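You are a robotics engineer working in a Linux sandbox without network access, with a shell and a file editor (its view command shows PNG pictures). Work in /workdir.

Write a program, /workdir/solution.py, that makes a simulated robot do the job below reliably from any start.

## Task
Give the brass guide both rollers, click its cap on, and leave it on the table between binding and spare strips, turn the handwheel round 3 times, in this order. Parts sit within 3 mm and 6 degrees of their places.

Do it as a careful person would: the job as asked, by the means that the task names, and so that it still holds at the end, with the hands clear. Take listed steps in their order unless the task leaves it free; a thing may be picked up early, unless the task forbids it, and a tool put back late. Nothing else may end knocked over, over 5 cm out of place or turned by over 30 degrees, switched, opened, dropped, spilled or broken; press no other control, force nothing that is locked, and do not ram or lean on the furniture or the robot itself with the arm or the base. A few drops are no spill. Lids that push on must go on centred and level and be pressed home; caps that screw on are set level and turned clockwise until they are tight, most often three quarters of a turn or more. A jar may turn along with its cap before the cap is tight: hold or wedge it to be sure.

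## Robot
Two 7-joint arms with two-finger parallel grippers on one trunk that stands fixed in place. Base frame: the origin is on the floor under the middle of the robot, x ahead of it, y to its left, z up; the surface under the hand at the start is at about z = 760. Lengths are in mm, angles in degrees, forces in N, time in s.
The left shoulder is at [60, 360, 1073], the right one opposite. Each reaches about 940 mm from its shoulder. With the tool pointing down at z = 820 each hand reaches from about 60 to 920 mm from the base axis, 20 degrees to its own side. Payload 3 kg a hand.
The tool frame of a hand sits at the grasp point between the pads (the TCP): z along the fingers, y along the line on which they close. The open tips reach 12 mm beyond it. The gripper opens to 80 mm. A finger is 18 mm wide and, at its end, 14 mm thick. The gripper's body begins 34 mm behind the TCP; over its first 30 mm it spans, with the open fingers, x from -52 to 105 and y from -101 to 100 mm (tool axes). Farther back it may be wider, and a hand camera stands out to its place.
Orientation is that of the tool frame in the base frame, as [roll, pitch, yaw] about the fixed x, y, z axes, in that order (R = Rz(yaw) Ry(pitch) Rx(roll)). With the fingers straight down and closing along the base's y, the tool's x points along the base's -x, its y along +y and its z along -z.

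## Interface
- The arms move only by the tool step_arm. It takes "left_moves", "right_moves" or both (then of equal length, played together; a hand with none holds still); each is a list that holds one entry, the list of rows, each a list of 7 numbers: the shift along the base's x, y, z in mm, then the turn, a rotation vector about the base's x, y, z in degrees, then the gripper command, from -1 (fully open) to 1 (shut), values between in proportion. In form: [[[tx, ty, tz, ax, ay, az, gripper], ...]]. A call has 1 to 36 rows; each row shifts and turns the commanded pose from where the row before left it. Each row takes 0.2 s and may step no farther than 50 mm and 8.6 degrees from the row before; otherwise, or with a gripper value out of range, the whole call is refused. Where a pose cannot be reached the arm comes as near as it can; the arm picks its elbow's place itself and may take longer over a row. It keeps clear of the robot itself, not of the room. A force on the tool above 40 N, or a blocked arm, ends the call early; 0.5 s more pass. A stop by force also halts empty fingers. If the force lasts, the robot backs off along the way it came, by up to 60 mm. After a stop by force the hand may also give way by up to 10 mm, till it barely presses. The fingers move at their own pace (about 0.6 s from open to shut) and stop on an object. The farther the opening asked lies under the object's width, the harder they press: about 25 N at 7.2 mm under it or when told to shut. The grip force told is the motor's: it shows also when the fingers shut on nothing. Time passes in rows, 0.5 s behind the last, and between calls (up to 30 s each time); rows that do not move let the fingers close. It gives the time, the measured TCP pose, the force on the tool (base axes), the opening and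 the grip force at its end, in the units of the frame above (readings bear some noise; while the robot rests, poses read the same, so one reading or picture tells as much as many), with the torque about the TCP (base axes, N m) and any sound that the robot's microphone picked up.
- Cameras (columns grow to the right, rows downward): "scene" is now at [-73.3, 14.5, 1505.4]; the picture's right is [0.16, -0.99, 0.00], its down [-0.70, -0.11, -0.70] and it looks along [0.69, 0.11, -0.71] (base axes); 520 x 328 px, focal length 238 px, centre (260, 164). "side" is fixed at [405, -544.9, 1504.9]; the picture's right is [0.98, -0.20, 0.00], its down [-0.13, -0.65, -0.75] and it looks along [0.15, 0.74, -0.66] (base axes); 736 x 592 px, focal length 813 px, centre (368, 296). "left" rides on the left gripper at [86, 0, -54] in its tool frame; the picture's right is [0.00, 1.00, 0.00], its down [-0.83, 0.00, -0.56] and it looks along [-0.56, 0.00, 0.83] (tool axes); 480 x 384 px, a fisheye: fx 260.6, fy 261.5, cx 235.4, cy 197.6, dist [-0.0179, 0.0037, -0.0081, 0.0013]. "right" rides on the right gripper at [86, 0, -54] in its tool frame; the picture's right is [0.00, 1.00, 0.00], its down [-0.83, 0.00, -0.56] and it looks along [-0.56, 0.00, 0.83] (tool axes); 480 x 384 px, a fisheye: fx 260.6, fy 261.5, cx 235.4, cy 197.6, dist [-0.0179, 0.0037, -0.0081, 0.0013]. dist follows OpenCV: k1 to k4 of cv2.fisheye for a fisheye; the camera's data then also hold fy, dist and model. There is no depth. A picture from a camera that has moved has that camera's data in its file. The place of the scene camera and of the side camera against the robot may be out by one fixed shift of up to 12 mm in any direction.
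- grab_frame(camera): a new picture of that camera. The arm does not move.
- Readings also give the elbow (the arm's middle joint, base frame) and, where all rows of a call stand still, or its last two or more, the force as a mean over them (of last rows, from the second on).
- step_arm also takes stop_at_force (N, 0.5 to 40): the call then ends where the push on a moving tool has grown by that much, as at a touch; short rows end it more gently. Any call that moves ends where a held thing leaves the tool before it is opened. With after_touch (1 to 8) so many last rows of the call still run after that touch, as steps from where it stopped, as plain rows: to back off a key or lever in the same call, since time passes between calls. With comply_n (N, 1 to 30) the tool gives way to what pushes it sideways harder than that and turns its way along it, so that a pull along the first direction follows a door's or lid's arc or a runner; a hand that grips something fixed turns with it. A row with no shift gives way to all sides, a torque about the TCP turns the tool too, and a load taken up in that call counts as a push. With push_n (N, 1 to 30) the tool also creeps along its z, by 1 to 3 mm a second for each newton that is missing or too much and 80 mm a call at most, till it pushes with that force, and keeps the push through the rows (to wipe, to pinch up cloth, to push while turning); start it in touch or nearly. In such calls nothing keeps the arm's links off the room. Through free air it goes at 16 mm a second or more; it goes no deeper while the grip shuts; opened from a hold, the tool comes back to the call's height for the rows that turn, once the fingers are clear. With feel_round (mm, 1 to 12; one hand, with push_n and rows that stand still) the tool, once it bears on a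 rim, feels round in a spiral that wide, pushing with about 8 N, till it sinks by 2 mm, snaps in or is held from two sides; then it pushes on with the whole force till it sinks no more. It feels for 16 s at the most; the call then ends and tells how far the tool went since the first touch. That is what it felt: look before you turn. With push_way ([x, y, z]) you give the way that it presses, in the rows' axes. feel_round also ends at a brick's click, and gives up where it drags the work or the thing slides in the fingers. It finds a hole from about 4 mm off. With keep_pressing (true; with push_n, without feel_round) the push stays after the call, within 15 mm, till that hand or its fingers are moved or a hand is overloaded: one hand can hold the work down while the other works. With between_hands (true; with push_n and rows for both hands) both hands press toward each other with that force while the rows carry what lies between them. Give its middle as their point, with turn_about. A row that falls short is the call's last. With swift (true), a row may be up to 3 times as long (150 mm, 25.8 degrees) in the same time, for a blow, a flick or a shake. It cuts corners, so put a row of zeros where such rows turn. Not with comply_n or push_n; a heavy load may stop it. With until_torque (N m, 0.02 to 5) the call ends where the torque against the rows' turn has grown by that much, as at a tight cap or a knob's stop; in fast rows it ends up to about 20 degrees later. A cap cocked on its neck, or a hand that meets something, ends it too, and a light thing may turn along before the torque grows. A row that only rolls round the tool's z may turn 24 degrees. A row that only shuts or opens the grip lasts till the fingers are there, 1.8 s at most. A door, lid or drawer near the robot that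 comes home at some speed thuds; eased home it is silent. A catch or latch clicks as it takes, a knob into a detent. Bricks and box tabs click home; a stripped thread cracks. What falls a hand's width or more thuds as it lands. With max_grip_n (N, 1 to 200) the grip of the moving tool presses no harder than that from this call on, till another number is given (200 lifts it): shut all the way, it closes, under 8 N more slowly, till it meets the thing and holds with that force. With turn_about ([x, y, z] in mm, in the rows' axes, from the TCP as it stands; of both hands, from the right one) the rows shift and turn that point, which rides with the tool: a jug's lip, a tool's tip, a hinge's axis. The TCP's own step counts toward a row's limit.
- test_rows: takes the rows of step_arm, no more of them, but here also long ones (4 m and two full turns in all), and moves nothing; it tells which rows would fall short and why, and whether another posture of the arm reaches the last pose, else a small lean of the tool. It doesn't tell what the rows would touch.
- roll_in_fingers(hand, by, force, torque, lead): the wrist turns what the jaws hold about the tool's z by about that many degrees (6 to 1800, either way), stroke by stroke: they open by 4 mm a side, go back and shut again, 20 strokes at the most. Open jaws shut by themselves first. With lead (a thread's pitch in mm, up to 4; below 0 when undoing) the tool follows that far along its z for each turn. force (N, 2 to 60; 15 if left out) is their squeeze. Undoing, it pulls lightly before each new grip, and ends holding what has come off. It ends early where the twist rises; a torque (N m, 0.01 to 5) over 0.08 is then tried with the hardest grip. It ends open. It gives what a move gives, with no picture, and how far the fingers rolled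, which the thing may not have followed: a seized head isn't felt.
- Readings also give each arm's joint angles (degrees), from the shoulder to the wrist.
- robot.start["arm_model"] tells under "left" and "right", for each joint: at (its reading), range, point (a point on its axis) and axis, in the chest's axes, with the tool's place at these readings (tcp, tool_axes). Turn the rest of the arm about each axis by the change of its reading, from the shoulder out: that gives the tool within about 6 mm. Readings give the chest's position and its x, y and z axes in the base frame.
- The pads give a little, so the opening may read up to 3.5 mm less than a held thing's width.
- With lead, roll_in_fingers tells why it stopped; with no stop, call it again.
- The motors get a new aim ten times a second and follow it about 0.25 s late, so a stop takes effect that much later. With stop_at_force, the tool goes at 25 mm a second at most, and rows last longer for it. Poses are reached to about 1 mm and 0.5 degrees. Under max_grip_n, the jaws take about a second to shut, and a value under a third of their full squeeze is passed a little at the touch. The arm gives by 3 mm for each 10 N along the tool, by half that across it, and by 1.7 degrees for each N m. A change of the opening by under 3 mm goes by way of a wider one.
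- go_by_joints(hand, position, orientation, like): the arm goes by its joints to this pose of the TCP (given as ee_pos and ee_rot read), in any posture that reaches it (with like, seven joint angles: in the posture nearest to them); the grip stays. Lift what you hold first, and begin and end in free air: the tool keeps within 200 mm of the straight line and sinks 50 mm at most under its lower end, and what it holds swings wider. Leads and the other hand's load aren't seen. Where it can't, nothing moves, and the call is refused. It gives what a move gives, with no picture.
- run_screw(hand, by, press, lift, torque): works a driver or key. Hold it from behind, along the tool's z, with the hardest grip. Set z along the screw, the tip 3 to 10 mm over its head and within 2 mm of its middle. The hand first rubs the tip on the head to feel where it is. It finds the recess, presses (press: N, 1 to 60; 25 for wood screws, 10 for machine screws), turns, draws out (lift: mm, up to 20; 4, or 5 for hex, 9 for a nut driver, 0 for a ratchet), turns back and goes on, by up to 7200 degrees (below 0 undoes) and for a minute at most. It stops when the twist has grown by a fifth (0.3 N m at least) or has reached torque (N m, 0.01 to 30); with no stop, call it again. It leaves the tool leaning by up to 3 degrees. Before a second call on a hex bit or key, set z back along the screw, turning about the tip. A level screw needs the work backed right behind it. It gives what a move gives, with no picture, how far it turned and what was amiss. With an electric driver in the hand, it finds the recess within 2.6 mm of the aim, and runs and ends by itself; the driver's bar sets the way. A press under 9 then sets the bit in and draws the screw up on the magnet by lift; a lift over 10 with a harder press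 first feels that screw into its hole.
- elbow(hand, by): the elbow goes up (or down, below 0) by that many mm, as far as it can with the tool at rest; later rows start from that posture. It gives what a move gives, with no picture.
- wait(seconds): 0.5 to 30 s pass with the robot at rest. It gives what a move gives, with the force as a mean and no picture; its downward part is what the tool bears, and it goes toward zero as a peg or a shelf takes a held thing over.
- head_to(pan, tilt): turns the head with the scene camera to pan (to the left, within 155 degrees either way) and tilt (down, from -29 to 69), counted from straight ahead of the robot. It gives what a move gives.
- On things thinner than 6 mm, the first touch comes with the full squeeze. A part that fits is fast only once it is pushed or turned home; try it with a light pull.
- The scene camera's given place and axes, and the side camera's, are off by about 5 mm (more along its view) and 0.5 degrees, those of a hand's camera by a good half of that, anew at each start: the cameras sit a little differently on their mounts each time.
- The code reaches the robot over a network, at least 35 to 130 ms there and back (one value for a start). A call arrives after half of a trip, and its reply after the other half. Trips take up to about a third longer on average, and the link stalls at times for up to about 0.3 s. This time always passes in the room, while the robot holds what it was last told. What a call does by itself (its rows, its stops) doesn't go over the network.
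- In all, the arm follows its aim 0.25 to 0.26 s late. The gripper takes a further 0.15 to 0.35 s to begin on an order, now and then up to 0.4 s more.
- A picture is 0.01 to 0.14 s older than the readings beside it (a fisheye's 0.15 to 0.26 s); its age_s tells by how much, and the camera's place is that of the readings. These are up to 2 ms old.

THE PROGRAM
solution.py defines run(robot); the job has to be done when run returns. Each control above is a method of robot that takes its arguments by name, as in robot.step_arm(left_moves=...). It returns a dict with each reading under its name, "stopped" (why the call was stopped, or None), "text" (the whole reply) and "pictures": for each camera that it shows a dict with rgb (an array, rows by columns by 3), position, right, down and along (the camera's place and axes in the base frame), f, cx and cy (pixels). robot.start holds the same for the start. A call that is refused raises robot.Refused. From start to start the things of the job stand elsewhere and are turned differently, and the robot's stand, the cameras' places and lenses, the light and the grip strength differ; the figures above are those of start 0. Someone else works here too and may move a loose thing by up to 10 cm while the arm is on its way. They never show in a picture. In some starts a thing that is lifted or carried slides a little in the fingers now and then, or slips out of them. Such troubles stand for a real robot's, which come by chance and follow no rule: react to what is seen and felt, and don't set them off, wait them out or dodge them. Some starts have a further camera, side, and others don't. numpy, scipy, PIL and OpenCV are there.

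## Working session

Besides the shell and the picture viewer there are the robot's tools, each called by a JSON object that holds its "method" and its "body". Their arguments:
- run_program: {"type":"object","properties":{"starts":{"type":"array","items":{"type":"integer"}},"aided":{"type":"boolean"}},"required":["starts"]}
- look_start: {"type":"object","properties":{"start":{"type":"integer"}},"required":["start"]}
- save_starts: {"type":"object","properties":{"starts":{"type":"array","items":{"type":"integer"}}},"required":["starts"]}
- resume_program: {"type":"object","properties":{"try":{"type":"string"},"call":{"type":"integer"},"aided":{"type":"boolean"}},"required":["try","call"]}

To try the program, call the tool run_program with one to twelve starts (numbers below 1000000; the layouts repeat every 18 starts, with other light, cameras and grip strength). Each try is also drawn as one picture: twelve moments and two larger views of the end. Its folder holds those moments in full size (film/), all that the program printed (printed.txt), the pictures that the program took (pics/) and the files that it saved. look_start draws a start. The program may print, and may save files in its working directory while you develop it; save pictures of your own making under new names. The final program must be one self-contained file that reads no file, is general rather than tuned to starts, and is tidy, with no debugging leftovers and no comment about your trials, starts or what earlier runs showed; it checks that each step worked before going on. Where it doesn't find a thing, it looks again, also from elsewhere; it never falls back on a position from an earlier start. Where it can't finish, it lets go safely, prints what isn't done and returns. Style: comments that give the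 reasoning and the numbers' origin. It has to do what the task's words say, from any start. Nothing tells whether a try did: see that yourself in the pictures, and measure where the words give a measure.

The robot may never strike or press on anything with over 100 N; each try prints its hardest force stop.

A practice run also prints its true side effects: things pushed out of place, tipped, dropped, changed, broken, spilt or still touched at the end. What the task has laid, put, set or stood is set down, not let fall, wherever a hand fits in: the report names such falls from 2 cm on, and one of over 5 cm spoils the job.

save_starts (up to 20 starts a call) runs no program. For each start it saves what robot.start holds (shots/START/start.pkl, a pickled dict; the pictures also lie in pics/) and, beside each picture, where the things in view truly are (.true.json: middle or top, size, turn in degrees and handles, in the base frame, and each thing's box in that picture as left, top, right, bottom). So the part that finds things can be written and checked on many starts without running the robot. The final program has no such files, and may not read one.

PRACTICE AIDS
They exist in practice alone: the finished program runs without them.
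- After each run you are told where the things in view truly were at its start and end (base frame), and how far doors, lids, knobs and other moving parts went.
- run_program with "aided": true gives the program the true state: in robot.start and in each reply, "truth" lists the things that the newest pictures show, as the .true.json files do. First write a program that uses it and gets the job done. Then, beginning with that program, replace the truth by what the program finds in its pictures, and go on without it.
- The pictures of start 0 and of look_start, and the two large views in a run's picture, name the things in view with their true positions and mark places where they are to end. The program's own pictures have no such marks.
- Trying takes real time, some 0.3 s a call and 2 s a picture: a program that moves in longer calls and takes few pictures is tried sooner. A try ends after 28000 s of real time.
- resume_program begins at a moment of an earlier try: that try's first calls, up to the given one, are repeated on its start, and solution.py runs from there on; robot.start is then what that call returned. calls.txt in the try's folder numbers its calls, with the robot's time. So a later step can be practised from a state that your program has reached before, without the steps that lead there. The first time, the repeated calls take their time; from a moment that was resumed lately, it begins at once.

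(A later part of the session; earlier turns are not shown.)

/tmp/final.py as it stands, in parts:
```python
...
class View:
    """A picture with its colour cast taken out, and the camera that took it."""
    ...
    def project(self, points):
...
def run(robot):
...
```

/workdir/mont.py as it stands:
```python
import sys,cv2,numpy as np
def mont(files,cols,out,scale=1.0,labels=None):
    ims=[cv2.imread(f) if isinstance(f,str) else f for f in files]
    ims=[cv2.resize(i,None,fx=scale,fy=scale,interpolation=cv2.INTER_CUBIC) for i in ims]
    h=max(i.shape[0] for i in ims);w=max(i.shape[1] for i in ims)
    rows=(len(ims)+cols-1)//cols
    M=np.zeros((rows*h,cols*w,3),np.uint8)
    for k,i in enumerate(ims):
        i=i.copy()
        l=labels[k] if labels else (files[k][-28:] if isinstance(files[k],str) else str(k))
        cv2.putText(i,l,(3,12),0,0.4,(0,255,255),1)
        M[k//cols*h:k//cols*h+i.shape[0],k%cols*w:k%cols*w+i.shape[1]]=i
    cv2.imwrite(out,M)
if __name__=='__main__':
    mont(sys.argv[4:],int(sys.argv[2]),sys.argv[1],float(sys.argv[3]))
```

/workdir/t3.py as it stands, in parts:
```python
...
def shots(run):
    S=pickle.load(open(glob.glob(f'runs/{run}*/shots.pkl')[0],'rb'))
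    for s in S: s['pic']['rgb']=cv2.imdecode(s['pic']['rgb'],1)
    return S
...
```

{"method": "run_program", "body": {"starts": [126,128,129,130], "aided": true}}

```text
start 126: the program ran to its end; ended at 439 s after 285 calls; force stops 0; side effects: none; picture: runs/023_start126/film.png
truly, at the start (base frame, mm): table between binding and spare strips top [856.0, 333.0, 760.0], turned -135.0 degrees; brass guide middle [643.0, 113.0, 777.0], turned -159.0 degrees; guide roller middle [549.0, 57.0, 765.0], turned -114.0 degrees; guide roller middle [497.0, 6.0, 765.0], turned -121.0 degrees; guide cap middle [618.0, -73.0, 768.0], turned -143.0 degrees; handwheel middle [698.0, -16.0, 962.0], turned to 0.0 degrees (shut 0.0, open 360.0); oil can middle [551.0, -254.0, 853.0], turned -35.0 degrees; bobbin winder latch middle [752.0, 1.0, 1020.0], turned to -35.0 degrees (shut -35.0, open 10.0); stitch button middle [758.0, 93.0, 1025.0], slid to -0.0 (shut 0.0, open 3.0); red thread cone middle [760.0, -286.0, 890.0], turned -135.0 degrees; counter reset button middle [740.0, 75.0, 1025.0], slid to -0.0 (shut 0.0, open 3.0); speed dial middle [710.0, 53.0, 1037.0], turned to 0.0 degrees (shut -90.0, open 90.0); needle lamp switch middle [836.0, 129.0, 1015.0], turned to -40.0 degrees (shut -40.0, open 40.0); upper tension knob middle [917.0, 285.0, 1010.0], turned to 0.0 degrees (shut -150.0, open 150.0); bobbin winder spindle middle [771.0, 28.0, 1014.0], turned to 0.0 degrees (shut 0.0, open 360.0); stitch length dial middle [713.0, 86.0, 928.0], turned to -15.0 degrees (shut -105.0, open 105.0)
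truly, at the end (base frame, mm): table between binding and spare strips top [856.0, 333.0, 760.0], turned -135.0 degrees; brass guide middle [641.0, 114.0, 777.0], turned -158.0 degrees; guide roller middle [641.0, 114.0, 769.0], turned -121.0 degrees; guide roller middle [641.0, 115.0, 780.0], turned -48.0 degrees; guide cap middle [556.0, -46.0, 768.0], turned -54.0 degrees; handwheel middle [698.0, -16.0, 962.0], turned to 0.0 degrees (shut 0.0, open 360.0); speed dial middle [710.0, 53.0, 1037.0], turned to 0.0 degrees (shut -90.0, open 90.0); stitch length dial middle [713.0, 86.0, 928.0], turned to -15.0 degrees (shut -105.0, open 105.0); bobbin winder latch middle [752.0, 1.0, 1020.0], turned to -35.0 degrees (shut -35.0, open 10.0); reverse lever middle [708.0, 87.0, 868.0], turned to -0.0 degrees (shut 0.0, open 25.0); white tailor's chalk middle [600.0, 12.0, 763.0], turned -115.0 degrees; needle lamp switch middle [836.0, 129.0, 1015.0], turned to -40.0 degrees (shut -40.0, open 40.0); marker pen middle [430.0, -122.0, 769.0], turned 169.0 degrees; white bobbin middle [684.0, -90.0, 768.0], turned -135.0 degrees; power switch middle [486.0, 59.0, 682.0], turned to 40.0 degrees (shut -40.0, open 40.0); empty bobbin middle [659.0, -121.0, 768.0], turned -135.0 degrees
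truly, parts that move: handwheel turns from 0 (shut) to 360 (open) degrees: 0 at the start, 0 to 0 on the way, 0 at the end; bobbin winder latch turns from -35 (shut) to 10 (open) degrees: -35 at the start, -35 to -35 on the way, -35 at the end; stitch button slides from 0 (shut) to 3 (open) mm: -0 at the start, -0 to -0 on the way, -0 at the end; counter reset button slides from 0 (shut) to 3 (open) mm: -0 at the start, -0 to -0 on the way, -0 at the end; speed dial turns from -90 (shut) to 90 (open) degrees: 0 at the start, 0 to 0 on the way, 0 at the end; needle lamp switch turns from -40 (shut) to 40 (open) degrees: -40 at the start, -40 to -40 on the way, -40 at the end; upper tension knob turns from -150 (shut) to 150 (open) degrees: 0 at the start, 0 to 0 on the way, 0 at the end; bobbin winder spindle turns from 0 (shut) to 360 (open) degrees: 0 at the start, 0 to 0 on the way, 0 at the end
DROP ('roller', 0) 0.58 at [   9. -141.   34.]
Setback: dropped.
DROP ('roller', 1) 0.26 at [-122. -106.   28.]
Setback: dropped.
DROP ('cap', 2) 0.39 at [-73. -80.  31.]
Setback: dropped.
Setback: not all parts of the guide are to be seen.
Setback: not all parts of the guide are to be seen.
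Setback: not all parts of the guide are to be seen.
Setback: not all parts of the guide are to be seen.
Setback: not all parts of the guide are to be seen.
Stopped: there were too many setbacks.
Not done: its cap clicked on; the guide left between binding and spare strips; three turns of the handwheel.

start 128: the program ran to its end; ended at 337 s after 231 calls; force stops 0; side effects: none; picture: runs/023_start128/film.png
truly, at the start (base frame, mm): table between binding and spare strips top [856.0, 333.0, 760.0], turned -135.0 degrees; brass guide middle [668.0, 153.0, 777.0], turned -57.0 degrees; guide roller middle [546.0, 52.0, 765.0], turned -132.0 degrees; guide roller middle [470.0, -20.0, 765.0], turned -141.0 degrees; guide cap middle [534.0, -58.0, 768.0], turned -21.0 degrees; handwheel middle [698.0, -16.0, 962.0], turned to 0.0 degrees (shut 0.0, open 360.0); bobbin winder latch middle [752.0, 1.0, 1020.0], turned to -35.0 degrees (shut -35.0, open 10.0); speed dial middle [710.0, 53.0, 1037.0], turned to 0.0 degrees (shut -90.0, open 90.0); stitch length dial middle [713.0, 86.0, 928.0], turned to -15.0 degrees (shut -105.0, open 105.0); oil can middle [551.0, -254.0, 853.0], turned -35.0 degrees; bobbin winder spindle middle [771.0, 28.0, 1014.0], turned to 0.0 degrees (shut 0.0, open 360.0); red thread cone middle [760.0, -286.0, 890.0], turned -135.0 degrees; reverse lever middle [708.0, 87.0, 868.0], turned to -0.0 degrees (shut 0.0, open 25.0); needle lamp switch middle [836.0, 129.0, 1015.0], turned to -40.0 degrees (shut -40.0, open 40.0); marker cap middle [423.0, -172.0, 768.0], turned 169.0 degrees; marker pen middle [430.0, -122.0, 769.0], turned 169.0 degrees
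truly, at the end (base frame, mm): table between binding and spare strips top [856.0, 333.0, 760.0], turned -135.0 degrees; brass guide middle [667.0, 155.0, 777.0], turned -57.0 degrees; guide roller middle [667.0, 156.0, 769.0], turned -168.0 degrees; guide roller middle [668.0, 155.0, 780.0], turned -90.0 degrees; guide cap middle [542.0, -16.0, 768.0], turned 5.0 degrees; handwheel middle [698.0, -16.0, 962.0], turned to 0.0 degrees (shut 0.0, open 360.0); speed dial middle [710.0, 53.0, 1037.0], turned to 0.0 degrees (shut -90.0, open 90.0); stitch length dial middle [713.0, 86.0, 928.0], turned to -15.0 degrees (shut -105.0, open 105.0); bobbin winder latch middle [752.0, 1.0, 1020.0], turned to -35.0 degrees (shut -35.0, open 10.0); bobbin winder spindle middle [771.0, 28.0, 1014.0], turned to 0.0 degrees (shut 0.0, open 360.0); reverse lever middle [708.0, 87.0, 868.0], turned to -0.0 degrees (shut 0.0, open 25.0); white tailor's chalk middle [600.0, 12.0, 763.0], turned -115.0 degrees; marker pen middle [430.0, -122.0, 769.0], turned 169.0 degrees; white bobbin middle [684.0, -90.0, 768.0], turned -135.0 degrees; power switch middle [486.0, 59.0, 682.0], turned to 40.0 degrees (shut -40.0, open 40.0); empty bobbin middle [659.0, -121.0, 768.0], turned -135.0 degrees
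truly, parts that move: handwheel turns from 0 (shut) to 360 (open) degrees: 0 at the start, 0 to 0 on the way, 0 at the end; bobbin winder latch turns from -35 (shut) to 10 (open) degrees: -35 at the start, -35 to -35 on the way, -35 at the end; speed dial turns from -90 (shut) to 90 (open) degrees: 0 at the start, 0 to 0 on the way, 0 at the end; stitch length dial turns from -105 (shut) to 105 (open) degrees: -15 at the start, -15 to -15 on the way, -15 at the end; bobbin winder spindle turns from 0 (shut) to 360 (open) degrees: 0 at the start, 0 to 0 on the way, 0 at the end; reverse lever turns from 0 (shut) to 25 (open) degrees: -0 at the start, -0 to -0 on the way, -0 at the end; needle lamp switch turns from -40 (shut) to 40 (open) degrees: -40 at the start, -40 to -40 on the way, -40 at the end; upper tension knob turns from -150 (shut) to 150 (open) degrees: 0 at the start, 0 to 0 on the way, 0 at the end
DROP ('roller', 0) 0.81 at [  31. -168.   42.]
Setback: dropped.
DROP ('roller', 1) 0.5 at [ -55. -164.   32.]
Setback: dropped.
DROP ('cap', 2) 0.14 at [-116.  -99.   25.]
Setback: dropped.
DROP ('cap', 2) 0.1 at [-108. -103.   23.]
Setback: dropped.
Setback: the cap is not where it was.
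Setback: the cap is not where it was.
Setback: the cap is not where it was.
Setback: the cap is not where it was.
Stopped: there were too many setbacks.
Not done: its cap clicked on; the guide left between binding and spare strips; three turns of the handwheel.

start 129: the program ran to its end; ended at 422 s after 264 calls; force stops 0; side effects: none; picture: runs/023_start129/film.png
truly, at the start (base frame, mm): table between binding and spare strips top [820.0, 297.0, 760.0], turned -135.0 degrees; brass guide middle [567.0, 74.0, 777.0], turned -140.0 degrees; guide roller middle [493.0, 0.0, 765.0], turned -143.0 degrees; guide roller middle [447.0, -53.0, 765.0], turned -142.0 degrees; guide cap middle [586.0, -91.0, 768.0], turned -136.0 degrees; handwheel middle [663.0, -51.0, 962.0], turned to 0.0 degrees (shut 0.0, open 360.0); stitch button middle [723.0, 58.0, 1025.0], slid to -0.0 (shut 0.0, open 3.0); speed dial middle [674.0, 17.0, 1037.0], turned to 0.0 degrees (shut -90.0, open 90.0); counter reset button middle [704.0, 40.0, 1025.0], slid to -0.0 (shut 0.0, open 3.0); needle lamp switch middle [800.0, 94.0, 1015.0], turned to -40.0 degrees (shut -40.0, open 40.0); stitch length dial middle [678.0, 51.0, 928.0], turned to -15.0 degrees (shut -105.0, open 105.0); bobbin winder spindle middle [736.0, -8.0, 1014.0], turned to 0.0 degrees (shut 0.0, open 360.0); bobbin winder latch middle [717.0, -34.0, 1020.0], turned to -35.0 degrees (shut -35.0, open 10.0); reverse lever middle [673.0, 52.0, 868.0], turned to -0.0 degrees (shut 0.0, open 25.0); upper tension knob middle [881.0, 250.0, 1010.0], turned to 0.0 degrees (shut -150.0, open 150.0); thread take-up lever middle [916.0, 260.0, 1001.0], turned to 0.0 degrees (shut -2.0, open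 66.0)
truly, at the end (base frame, mm): table between binding and spare strips top [820.0, 297.0, 760.0], turned -135.0 degrees; brass guide middle [566.0, 74.0, 777.0], turned -142.0 degrees; guide roller middle [567.0, 74.0, 769.0], turned 149.0 degrees; guide roller middle [566.0, 73.0, 780.0], turned -138.0 degrees; guide cap middle [602.0, -93.0, 768.0], turned -83.0 degrees; handwheel middle [663.0, -51.0, 962.0], turned to 0.0 degrees (shut 0.0, open 360.0); speed dial middle [674.0, 17.0, 1037.0], turned to 0.0 degrees (shut -90.0, open 90.0); stitch length dial middle [678.0, 51.0, 928.0], turned to -15.0 degrees (shut -105.0, open 105.0); bobbin winder latch middle [717.0, -34.0, 1020.0], turned to -35.0 degrees (shut -35.0, open 10.0); bobbin winder spindle middle [736.0, -8.0, 1014.0], turned to 0.0 degrees (shut 0.0, open 360.0); reverse lever middle [673.0, 52.0, 868.0], turned to -0.0 degrees (shut 0.0, open 25.0); white tailor's chalk middle [565.0, -24.0, 763.0], turned -115.0 degrees; needle lamp switch middle [800.0, 94.0, 1015.0], turned to -40.0 degrees (shut -40.0, open 40.0); marker pen middle [395.0, -157.0, 769.0], turned 169.0 degrees; white bobbin middle [649.0, -126.0, 768.0], turned -135.0 degrees; power switch middle [451.0, 23.0, 682.0], turned to 40.0 degrees (shut -40.0, open 40.0)
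truly, parts that move: handwheel turns from 0 (shut) to 360 (open) degrees: 0 at the start, 0 to 0 on the way, 0 at the end; stitch button slides from 0 (shut) to 3 (open) mm: -0 at the start, -0 to -0 on the way, -0 at the end; speed dial turns from -90 (shut) to 90 (open) degrees: 0 at the start, 0 to 0 on the way, 0 at the end; counter reset button slides from 0 (shut) to 3 (open) mm: -0 at the start, -0 to -0 on the way, -0 at the end; needle lamp switch turns from -40 (shut) to 40 (open) degrees: -40 at the start, -40 to -40 on the way, -40 at the end; stitch length dial turns from -105 (shut) to 105 (open) degrees: -15 at the start, -15 to -15 on the way, -15 at the end; bobbin winder spindle turns from 0 (shut) to 360 (open) degrees: 0 at the start, 0 to 0 on the way, 0 at the end; bobbin winder latch turns from -35 (shut) to 10 (open) degrees: -35 at the start, -35 to -35 on the way, -35 at the end
DROP ('roller', 0) 0.68 at [ -34. -163.   39.]
Setback: dropped.
DROP ('roller', 1) 0.26 at [-104. -153.   26.]
Setback: dropped.
DROP ('cap', 2) 0.88 at [ -88. -101.   45.]
Setback: dropped.
Setback: not all parts of the guide are to be seen.
Setback: not all parts of the guide are to be seen.
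Setback: the hand has no room at the cap.
Setback: not all parts of the guide are to be seen.
Setback: the cap is not where it was.
Stopped: there were too many setbacks.
Not done: its cap clicked on; the guide left between binding and spare strips; three turns of the handwheel.

start 130: the program ran to its end; ended at 339 s after 235 calls; force stops 0; side effects: none; picture: runs/023_start130/film.png
truly, at the start (base frame, mm): table between binding and spare strips top [820.0, 297.0, 760.0], turned -135.0 degrees; brass guide middle [582.0, 77.0, 777.0], turned -104.0 degrees; guide roller middle [505.0, 6.0, 765.0], turned -135.0 degrees; guide roller middle [446.0, -66.0, 765.0], turned 16.0 degrees; guide cap middle [522.0, -118.0, 768.0], turned -157.0 degrees; handwheel middle [663.0, -51.0, 962.0], turned to 0.0 degrees (shut 0.0, open 360.0); speed dial middle [674.0, 17.0, 1037.0], turned to 0.0 degrees (shut -90.0, open 90.0); oil can middle [516.0, -290.0, 853.0], turned -35.0 degrees; red thread cone middle [725.0, -322.0, 890.0], turned -135.0 degrees; stitch length dial middle [678.0, 51.0, 928.0], turned to -15.0 degrees (shut -105.0, open 105.0); bobbin winder latch middle [717.0, -34.0, 1020.0], turned to -35.0 degrees (shut -35.0, open 10.0); needle lamp switch middle [800.0, 94.0, 1015.0], turned to -40.0 degrees (shut -40.0, open 40.0); bobbin winder spindle middle [736.0, -8.0, 1014.0], turned to 0.0 degrees (shut 0.0, open 360.0); reverse lever middle [673.0, 52.0, 868.0], turned to -0.0 degrees (shut 0.0, open 25.0); marker cap middle [387.0, -207.0, 768.0], turned 169.0 degrees; empty bobbin middle [624.0, -157.0, 768.0], turned -135.0 degrees
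truly, at the end (base frame, mm): table between binding and spare strips top [820.0, 297.0, 760.0], turned -135.0 degrees; brass guide middle [580.0, 78.0, 777.0], turned -104.0 degrees; guide roller middle [580.0, 78.0, 769.0], turned -132.0 degrees; guide roller middle [580.0, 78.0, 780.0], turned 30.0 degrees; guide cap middle [525.0, -27.0, 768.0], turned -136.0 degrees; handwheel middle [663.0, -51.0, 962.0], turned to 0.0 degrees (shut 0.0, open 360.0); speed dial middle [674.0, 17.0, 1037.0], turned to 0.0 degrees (shut -90.0, open 90.0); stitch length dial middle [678.0, 51.0, 928.0], turned to -15.0 degrees (shut -105.0, open 105.0); bobbin winder latch middle [717.0, -34.0, 1020.0], turned to -35.0 degrees (shut -35.0, open 10.0); bobbin winder spindle middle [736.0, -8.0, 1014.0], turned to 0.0 degrees (shut 0.0, open 360.0); reverse lever middle [673.0, 52.0, 868.0], turned to -0.0 degrees (shut 0.0, open 25.0); white tailor's chalk middle [565.0, -24.0, 763.0], turned -115.0 degrees; needle lamp switch middle [800.0, 94.0, 1015.0], turned to -40.0 degrees (shut -40.0, open 40.0); marker pen middle [395.0, -157.0, 769.0], turned 169.0 degrees; power switch middle [451.0, 23.0, 682.0], turned to 40.0 degrees (shut -40.0, open 40.0); white bobbin middle [649.0, -126.0, 768.0], turned -135.0 degrees
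truly, parts that move: handwheel turns from 0 (shut) to 360 (open) degrees: 0 at the start, 0 to 0 on the way, 0 at the end; speed dial turns from -90 (shut) to 90 (open) degrees: 0 at the start, 0 to 0 on the way, 0 at the end; stitch length dial turns from -105 (shut) to 105 (open) degrees: -15 at the start, -15 to -15 on the way, -15 at the end; bobbin winder latch turns from -35 (shut) to 10 (open) degrees: -35 at the start, -35 to -35 on the way, -35 at the end; needle lamp switch turns from -40 (shut) to 40 (open) degrees: -40 at the start, -40 to -40 on the way, -40 at the end; bobbin winder spindle turns from 0 (shut) to 360 (open) degrees: 0 at the start, 0 to 0 on the way, 0 at the end; reverse lever turns from 0 (shut) to 25 (open) degrees: -0 at the start, -0 to -0 on the way, -0 at the end; upper tension knob turns from -150 (shut) to 150 (open) degrees: 0 at the start, 0 to 0 on the way, 0 at the end
DROP ('roller', 0) 0.4 at [ -54. -157.   31.]
Setback: dropped.
DROP ('roller', 1) 0.71 at [ -21. -147.   39.]
Setback: dropped.
Setback: something lies under the fingers beside the roller.
DROP ('cap', 2) 0.61 at [ -74. -124.   34.]
Setback: dropped.
Setback: something lies under the fingers beside the cap.
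DROP ('cap', 2) 0.13 at [ -69. -119.   23.]
Setback: dropped.
Setback: the hand has no room at the cap.
Setback: the hand has no room at the cap.
Stopped: there were too many setbacks.
Not done: its cap clicked on; the guide left between binding and spare strips; three turns of the handwheel.
```

```bash
cd /workdir; cat m2.py; cat t8.py; for s in 126 128 129 130; do echo == $s; grep -n -E "survey|!!|cap" runs/023_start$s/log.txt | tail -n 14 | cut -c1-150; done
```

```text
import sys,glob,pickle,cv2
from mont import mont
ims=[];lab=[]
for a in sys.argv[1:]:
    run,ks=a.split(':'); S=pickle.load(open(glob.glob(f'runs/{run}*/shots.pkl')[0],'rb'))
    for k in ks.split(','):
        crop=k.endswith('c'); k=int(k.rstrip('c')); im=cv2.imdecode(S[k]['pic']['rgb'],1)[...,::-1]
        if crop: im=cv2.resize(im[150:342,116:356],None,fx=2,fy=2,interpolation=cv2.INTER_CUBIC)
        ims.append(im.copy()); lab.append(f'{run[-3:]} {k} {S[k]["tag"]}')
mont(ims,min(len(ims),3),'v/a.png',0.85,lab)
from t3 import *
import sys
np.set_printoptions(precision=1,suppress=True,linewidth=220)
def tparts(n):
    T=truth(n%18); out=[]
    for name,kind in (('guide roller','roller'),('brass guide','guide'),('guide cap','cap')):
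        for t in T[name]:
            p=at_height(t['centre'],0)
            if all(apart(p,q)>3 for _,q in out): out.append((kind,p))
    return out,Bench(at_height(T['handwheel'][0]['pivot'],0),45.)
for run in sys.argv[1:]:
    n=int(run.split('start')[1]); S=shots(run); TP,B=tparts(n)
    idx=[k for k,s in enumerate(S) if s['tag']=='calibrate_camera']
    groups=[g for g in np.split(idx,np.flatnonzero(np.diff(idx)>1)+1)][:3]
    for g in groups:
        views=[View(S[k]['pic']) for k in [g[0]-1,*g]]; b=bench_of(S[g[0]])
        t=time.time()
        seen=[(v,p) for v in views for p in find_parts(v,b)]
        t1=time.time()
        m=calibrate([(v,shape_of(p.kind,p.level),p.foot) for v,p in seen])
        line=f'{run} {g[0]} n={len(seen)} {t1-t:.1f}s {time.time()-t1:.1f}s '
        if m is None: print(line,None); continue
        errs=[];sc=[]
        for v in views:
            v.remount(m)
            for p in find_parts(v,b):
                d=min((p.foot-q for k,q in TP),key=np.linalg.norm)
                if np.linalg.norm(d)<10: errs.append(d[:2]); sc.append(p.score)
        errs=np.array(errs)
        ov=View(S[[k for k,s in enumerate(S) if s['tag']=='find_table'][-1]]['pic'],m); bb=fit_bench(ov,b)
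        print(line,m[:3],(m[3:]*10),len(errs),'mean',errs.mean(0),'sd',errs.std(0),'score %.2f %.2f'%(np.mean(sc),np.min(sc)),'bench',bb and (B.local(bb.origin)[:2],round(bb.yaw,2)))
== 126
13:[9 t48]survey cap0[617.36 -71.16]s1.00 roller0[509.27 -88.37]s0.98 guide0[643.15 113.5 ]s0.95 roller0[549.93  57.25]s0.93
23:  !! travel dropped
25:[13 t81]survey cap0[617.26 -71.6 ]s1.00 guide0[643.13 113.3 ]s0.98 roller0[509.13 -88.7 ]s0.97 roller0[597.98  86.75]s0.95
52:  !! travel dropped
54:[23 t158]survey guide1[641.91 114.25]s0.98 cap0[617.74 -71.54]s1.00 roller0[530.95 -37.41]s0.98
71:[30 t205]  sight cap0[618.24 -72.44]s0.90 moved [ 0.5 -0.9]
73:[31 t207]  sight cap0[616.74 -72.57]s0.90 moved [-1.5  -0.13]
77:[32 t218]  load cap off [-0.15 -0.15  0.1 ] tilt [ 1.23  3.94 -0.47] s1.00 w 15.4 F [ 0.21 -0.15  0.56] 
79:  !! travel dropped
88:[40 t268]  !! survey not all parts of the guide are to be seen
97:[48 t309]  !! survey not all parts of the guide are to be seen
106:[56 t350]  !! survey not all parts of the guide are to be seen
115:[64 t391]  !! survey not all parts of the guide are to be seen
124:[72 t432]  !! survey not all parts of the guide are to be seen
== 128
80:  !! travel dropped
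82:[33 t237]survey guide2[668.55 154.86]s1.00 cap0[541.51 -40.1 ]s1.00
84:[34 t244]  sight cap0[541.73 -40.16]s1.00 moved [ 0.23 -0.06]
86:[35 t246]  sight cap0[541.85 -39.9 ]s0.90 moved [0.12 0.26]
90:[36 t257]  load cap off [-0.21  0.67  0.89] tilt [-0.67  2.8   0.12] s1.00 w 15.1 F [ 0.12  0.2  -0.26] 
92:  !! travel dropped
95:[38 t275]survey guide2[668.07 154.4 ]s0.94 cap0[542.12 -17.3 ]s0.93
97:[39 t282]  !! sight the cap is not where it was
100:[41 t291]survey guide2[668.36 154.4 ]s0.97 cap0[542.18 -17.48]s0.90
102:[42 t298]  !! sight the cap is not where it was
105:[44 t307]survey guide2[668.41 154.41]s0.97 cap0[542.14 -17.58]s0.93
107:[45 t314]  !! sight the cap is not where it was
110:[47 t323]survey guide2[668.3  154.53]s0.97 cap0[542.1  -17.55]s0.90
112:[48 t329]  !! sight the cap is not where it was
== 129
23:  !! travel dropped
25:[13 t87]survey cap0[586.25 -92.49]s1.00 guide0[566.93  74.1 ]s0.95 roller0[524.65  32.23]s0.93 roller0[446.37 -54.21]s0.92
52:  !! travel dropped
54:[23 t178]survey guide1[567.31  73.69]s0.95 cap0[586.31 -93.3 ]s1.00 roller0[475.32 -27.42]s0.93
71:[30 t226]  sight cap0[586.84 -92.4 ]s0.88 moved [0.54 0.91]
73:[31 t228]  sight cap0[585.27 -92.33]s0.98 moved [-1.57  0.07]
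77:[32 t239]  load cap off [-0.05 -1.07 -0.14] tilt [ 0.7   4.36 -0.15] s0.92 w 15.3 F [ 0.16 -0.11 -0.18] 
79:  !! travel dropped
88:[40 t289]  !! survey not all parts of the guide are to be seen
98:[48 t331]  !! survey not all parts of the guide are to be seen
102:[51 t346]survey guide2[567.88  73.38]s1.00 cap0[ 532.45 -272.31]s0.83
113:[59 t389]  !! survey not all parts of the guide are to be seen
116:[61 t398]survey guide2[566.03  72.38]s1.00 cap0[603.03 -95.09]s0.90
118:[62 t409]  !! sight the cap is not where it was
== 130
82:[35 t227]  sight cap0[ 520.52 -117.5 ]s0.88 moved [-0.31 -0.15]
84:[36 t228]  sight cap0[ 520.88 -117.62]s0.95 moved [ 0.36 -0.12]
88:[37 t240]  load cap off [-0.7  -0.79  0.73] tilt [ 4.46  1.5  -0.01] s0.96 w 14.8 F [ 0.02 -0.11  0.51] 
90:  !! travel dropped
94:[40 t262]survey guide2[578.99  78.3 ]s1.00 cap0[520.87 -34.54]s1.00
96:[41 t272]  sight cap0[521.23 -34.41]s0.98 moved [0.36 0.13]
98:[42 t274]  sight cap0[521.04 -33.48]s0.88 moved [-0.19  0.93]
101:[43 t286]survey guide2[578.74  78.2 ]s0.97 cap0[520.16 -33.4 ]s1.00
103:[44 t293]  sight cap0[520.44 -33.56]s0.98 moved [ 0.28 -0.16]
105:[45 t295]  sight cap0[519.79 -34.37]s0.83 moved [-0.65 -0.81]
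109:[46 t306]  load cap off [-0.74  1.2   0.13] tilt [-6.94  0.83 -0.03] s0.87 w 15.0 F [-0.25 -0.22  0.27] 
111:  !! travel dropped
114:[48 t324]survey guide2[578.99  77.57]s1.00 cap0[524.08 -26.78]s1.00
116:[49 t331]survey guide2[579.13  78.25]s0.97 cap0[523.86 -25.85]s1.00
```

```bash
cd /workdir; cat > z.py <<'EOF'
# zoom on a base-frame point in stored shots: z.py run:k,k@x,y ...
import sys; A=sys.argv[1:]; sys.argv=sys.argv[:1]
from t8 import *
from mont import mont
ims=[];lab=[]
for a in A:
    a,xy=a.split('@'); run,ks=a.split(':'); S=shots(run); p=np.r_[list(map(float,xy.split(','))),768]
    for k in map(int,ks.split(',')):
        v=View(S[k]['pic'],S[k]['mount']); c=v.project(p); r=45
        im=cv2.getRectSubPix(np.ascontiguousarray(S[k]['pic']['rgb']),(2*r,2*r),(float(c[0]),float(c[1])))
        ims.append(cv2.resize(im,None,fx=3,fy=3,interpolation=cv2.INTER_CUBIC)); lab.append(f'{run[-3:]} {k} {S[k]["tag"]}')
mont(ims,min(len(ims),4),'v/a.png',1,lab)
EOF
cat t3.py | head -20; python3 z.py 023_start126:33,37@556,-46 023_start128:38,39@542,-16 023_start129:61,62@602,-93 023_start130:45,49@524,-28
```

```text
import glob,json,time
for f in sorted(glob.glob('src/*.py')): exec(open(f).read())
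def truth(n):
    T={}
    for f in glob.glob(f'shots/{n}/pics/*.true.json'):
        for t in json.load(open(f))['things']:
            T.setdefault(t['name'],[])
            if t not in T[t['name']]: T[t['name']].append(t)
    return T
if False:
  for j in ([43.8,49.6,-7.1,86.8,7.8,44.,78.6],):
    pass
  s=stance_at(np.array([618,-73,790.]),225,0)
  print(arm_shape(*poses_of(s[None]),32)[2], arm_shape(*poses_of(s[None]+[0,0,0,35,0]),32)[2])
  for n in range(18):
    T=truth(n); B=Bench(at_height(T['handwheel'][0]['pivot'],0),45.)
    can=[B.post(B.point(-265,97),42,110),(-267,-267,-36,97,110,190,6)]
    G=np.array(T['brass guide'][0]['centre']); parts=[np.array(t['centre']) for t in T['guide roller']+T['guide cap']]
    boxes=FIXED_BOXES+[WHEEL_BOX]+can
    line=f'{n:2d}'
```

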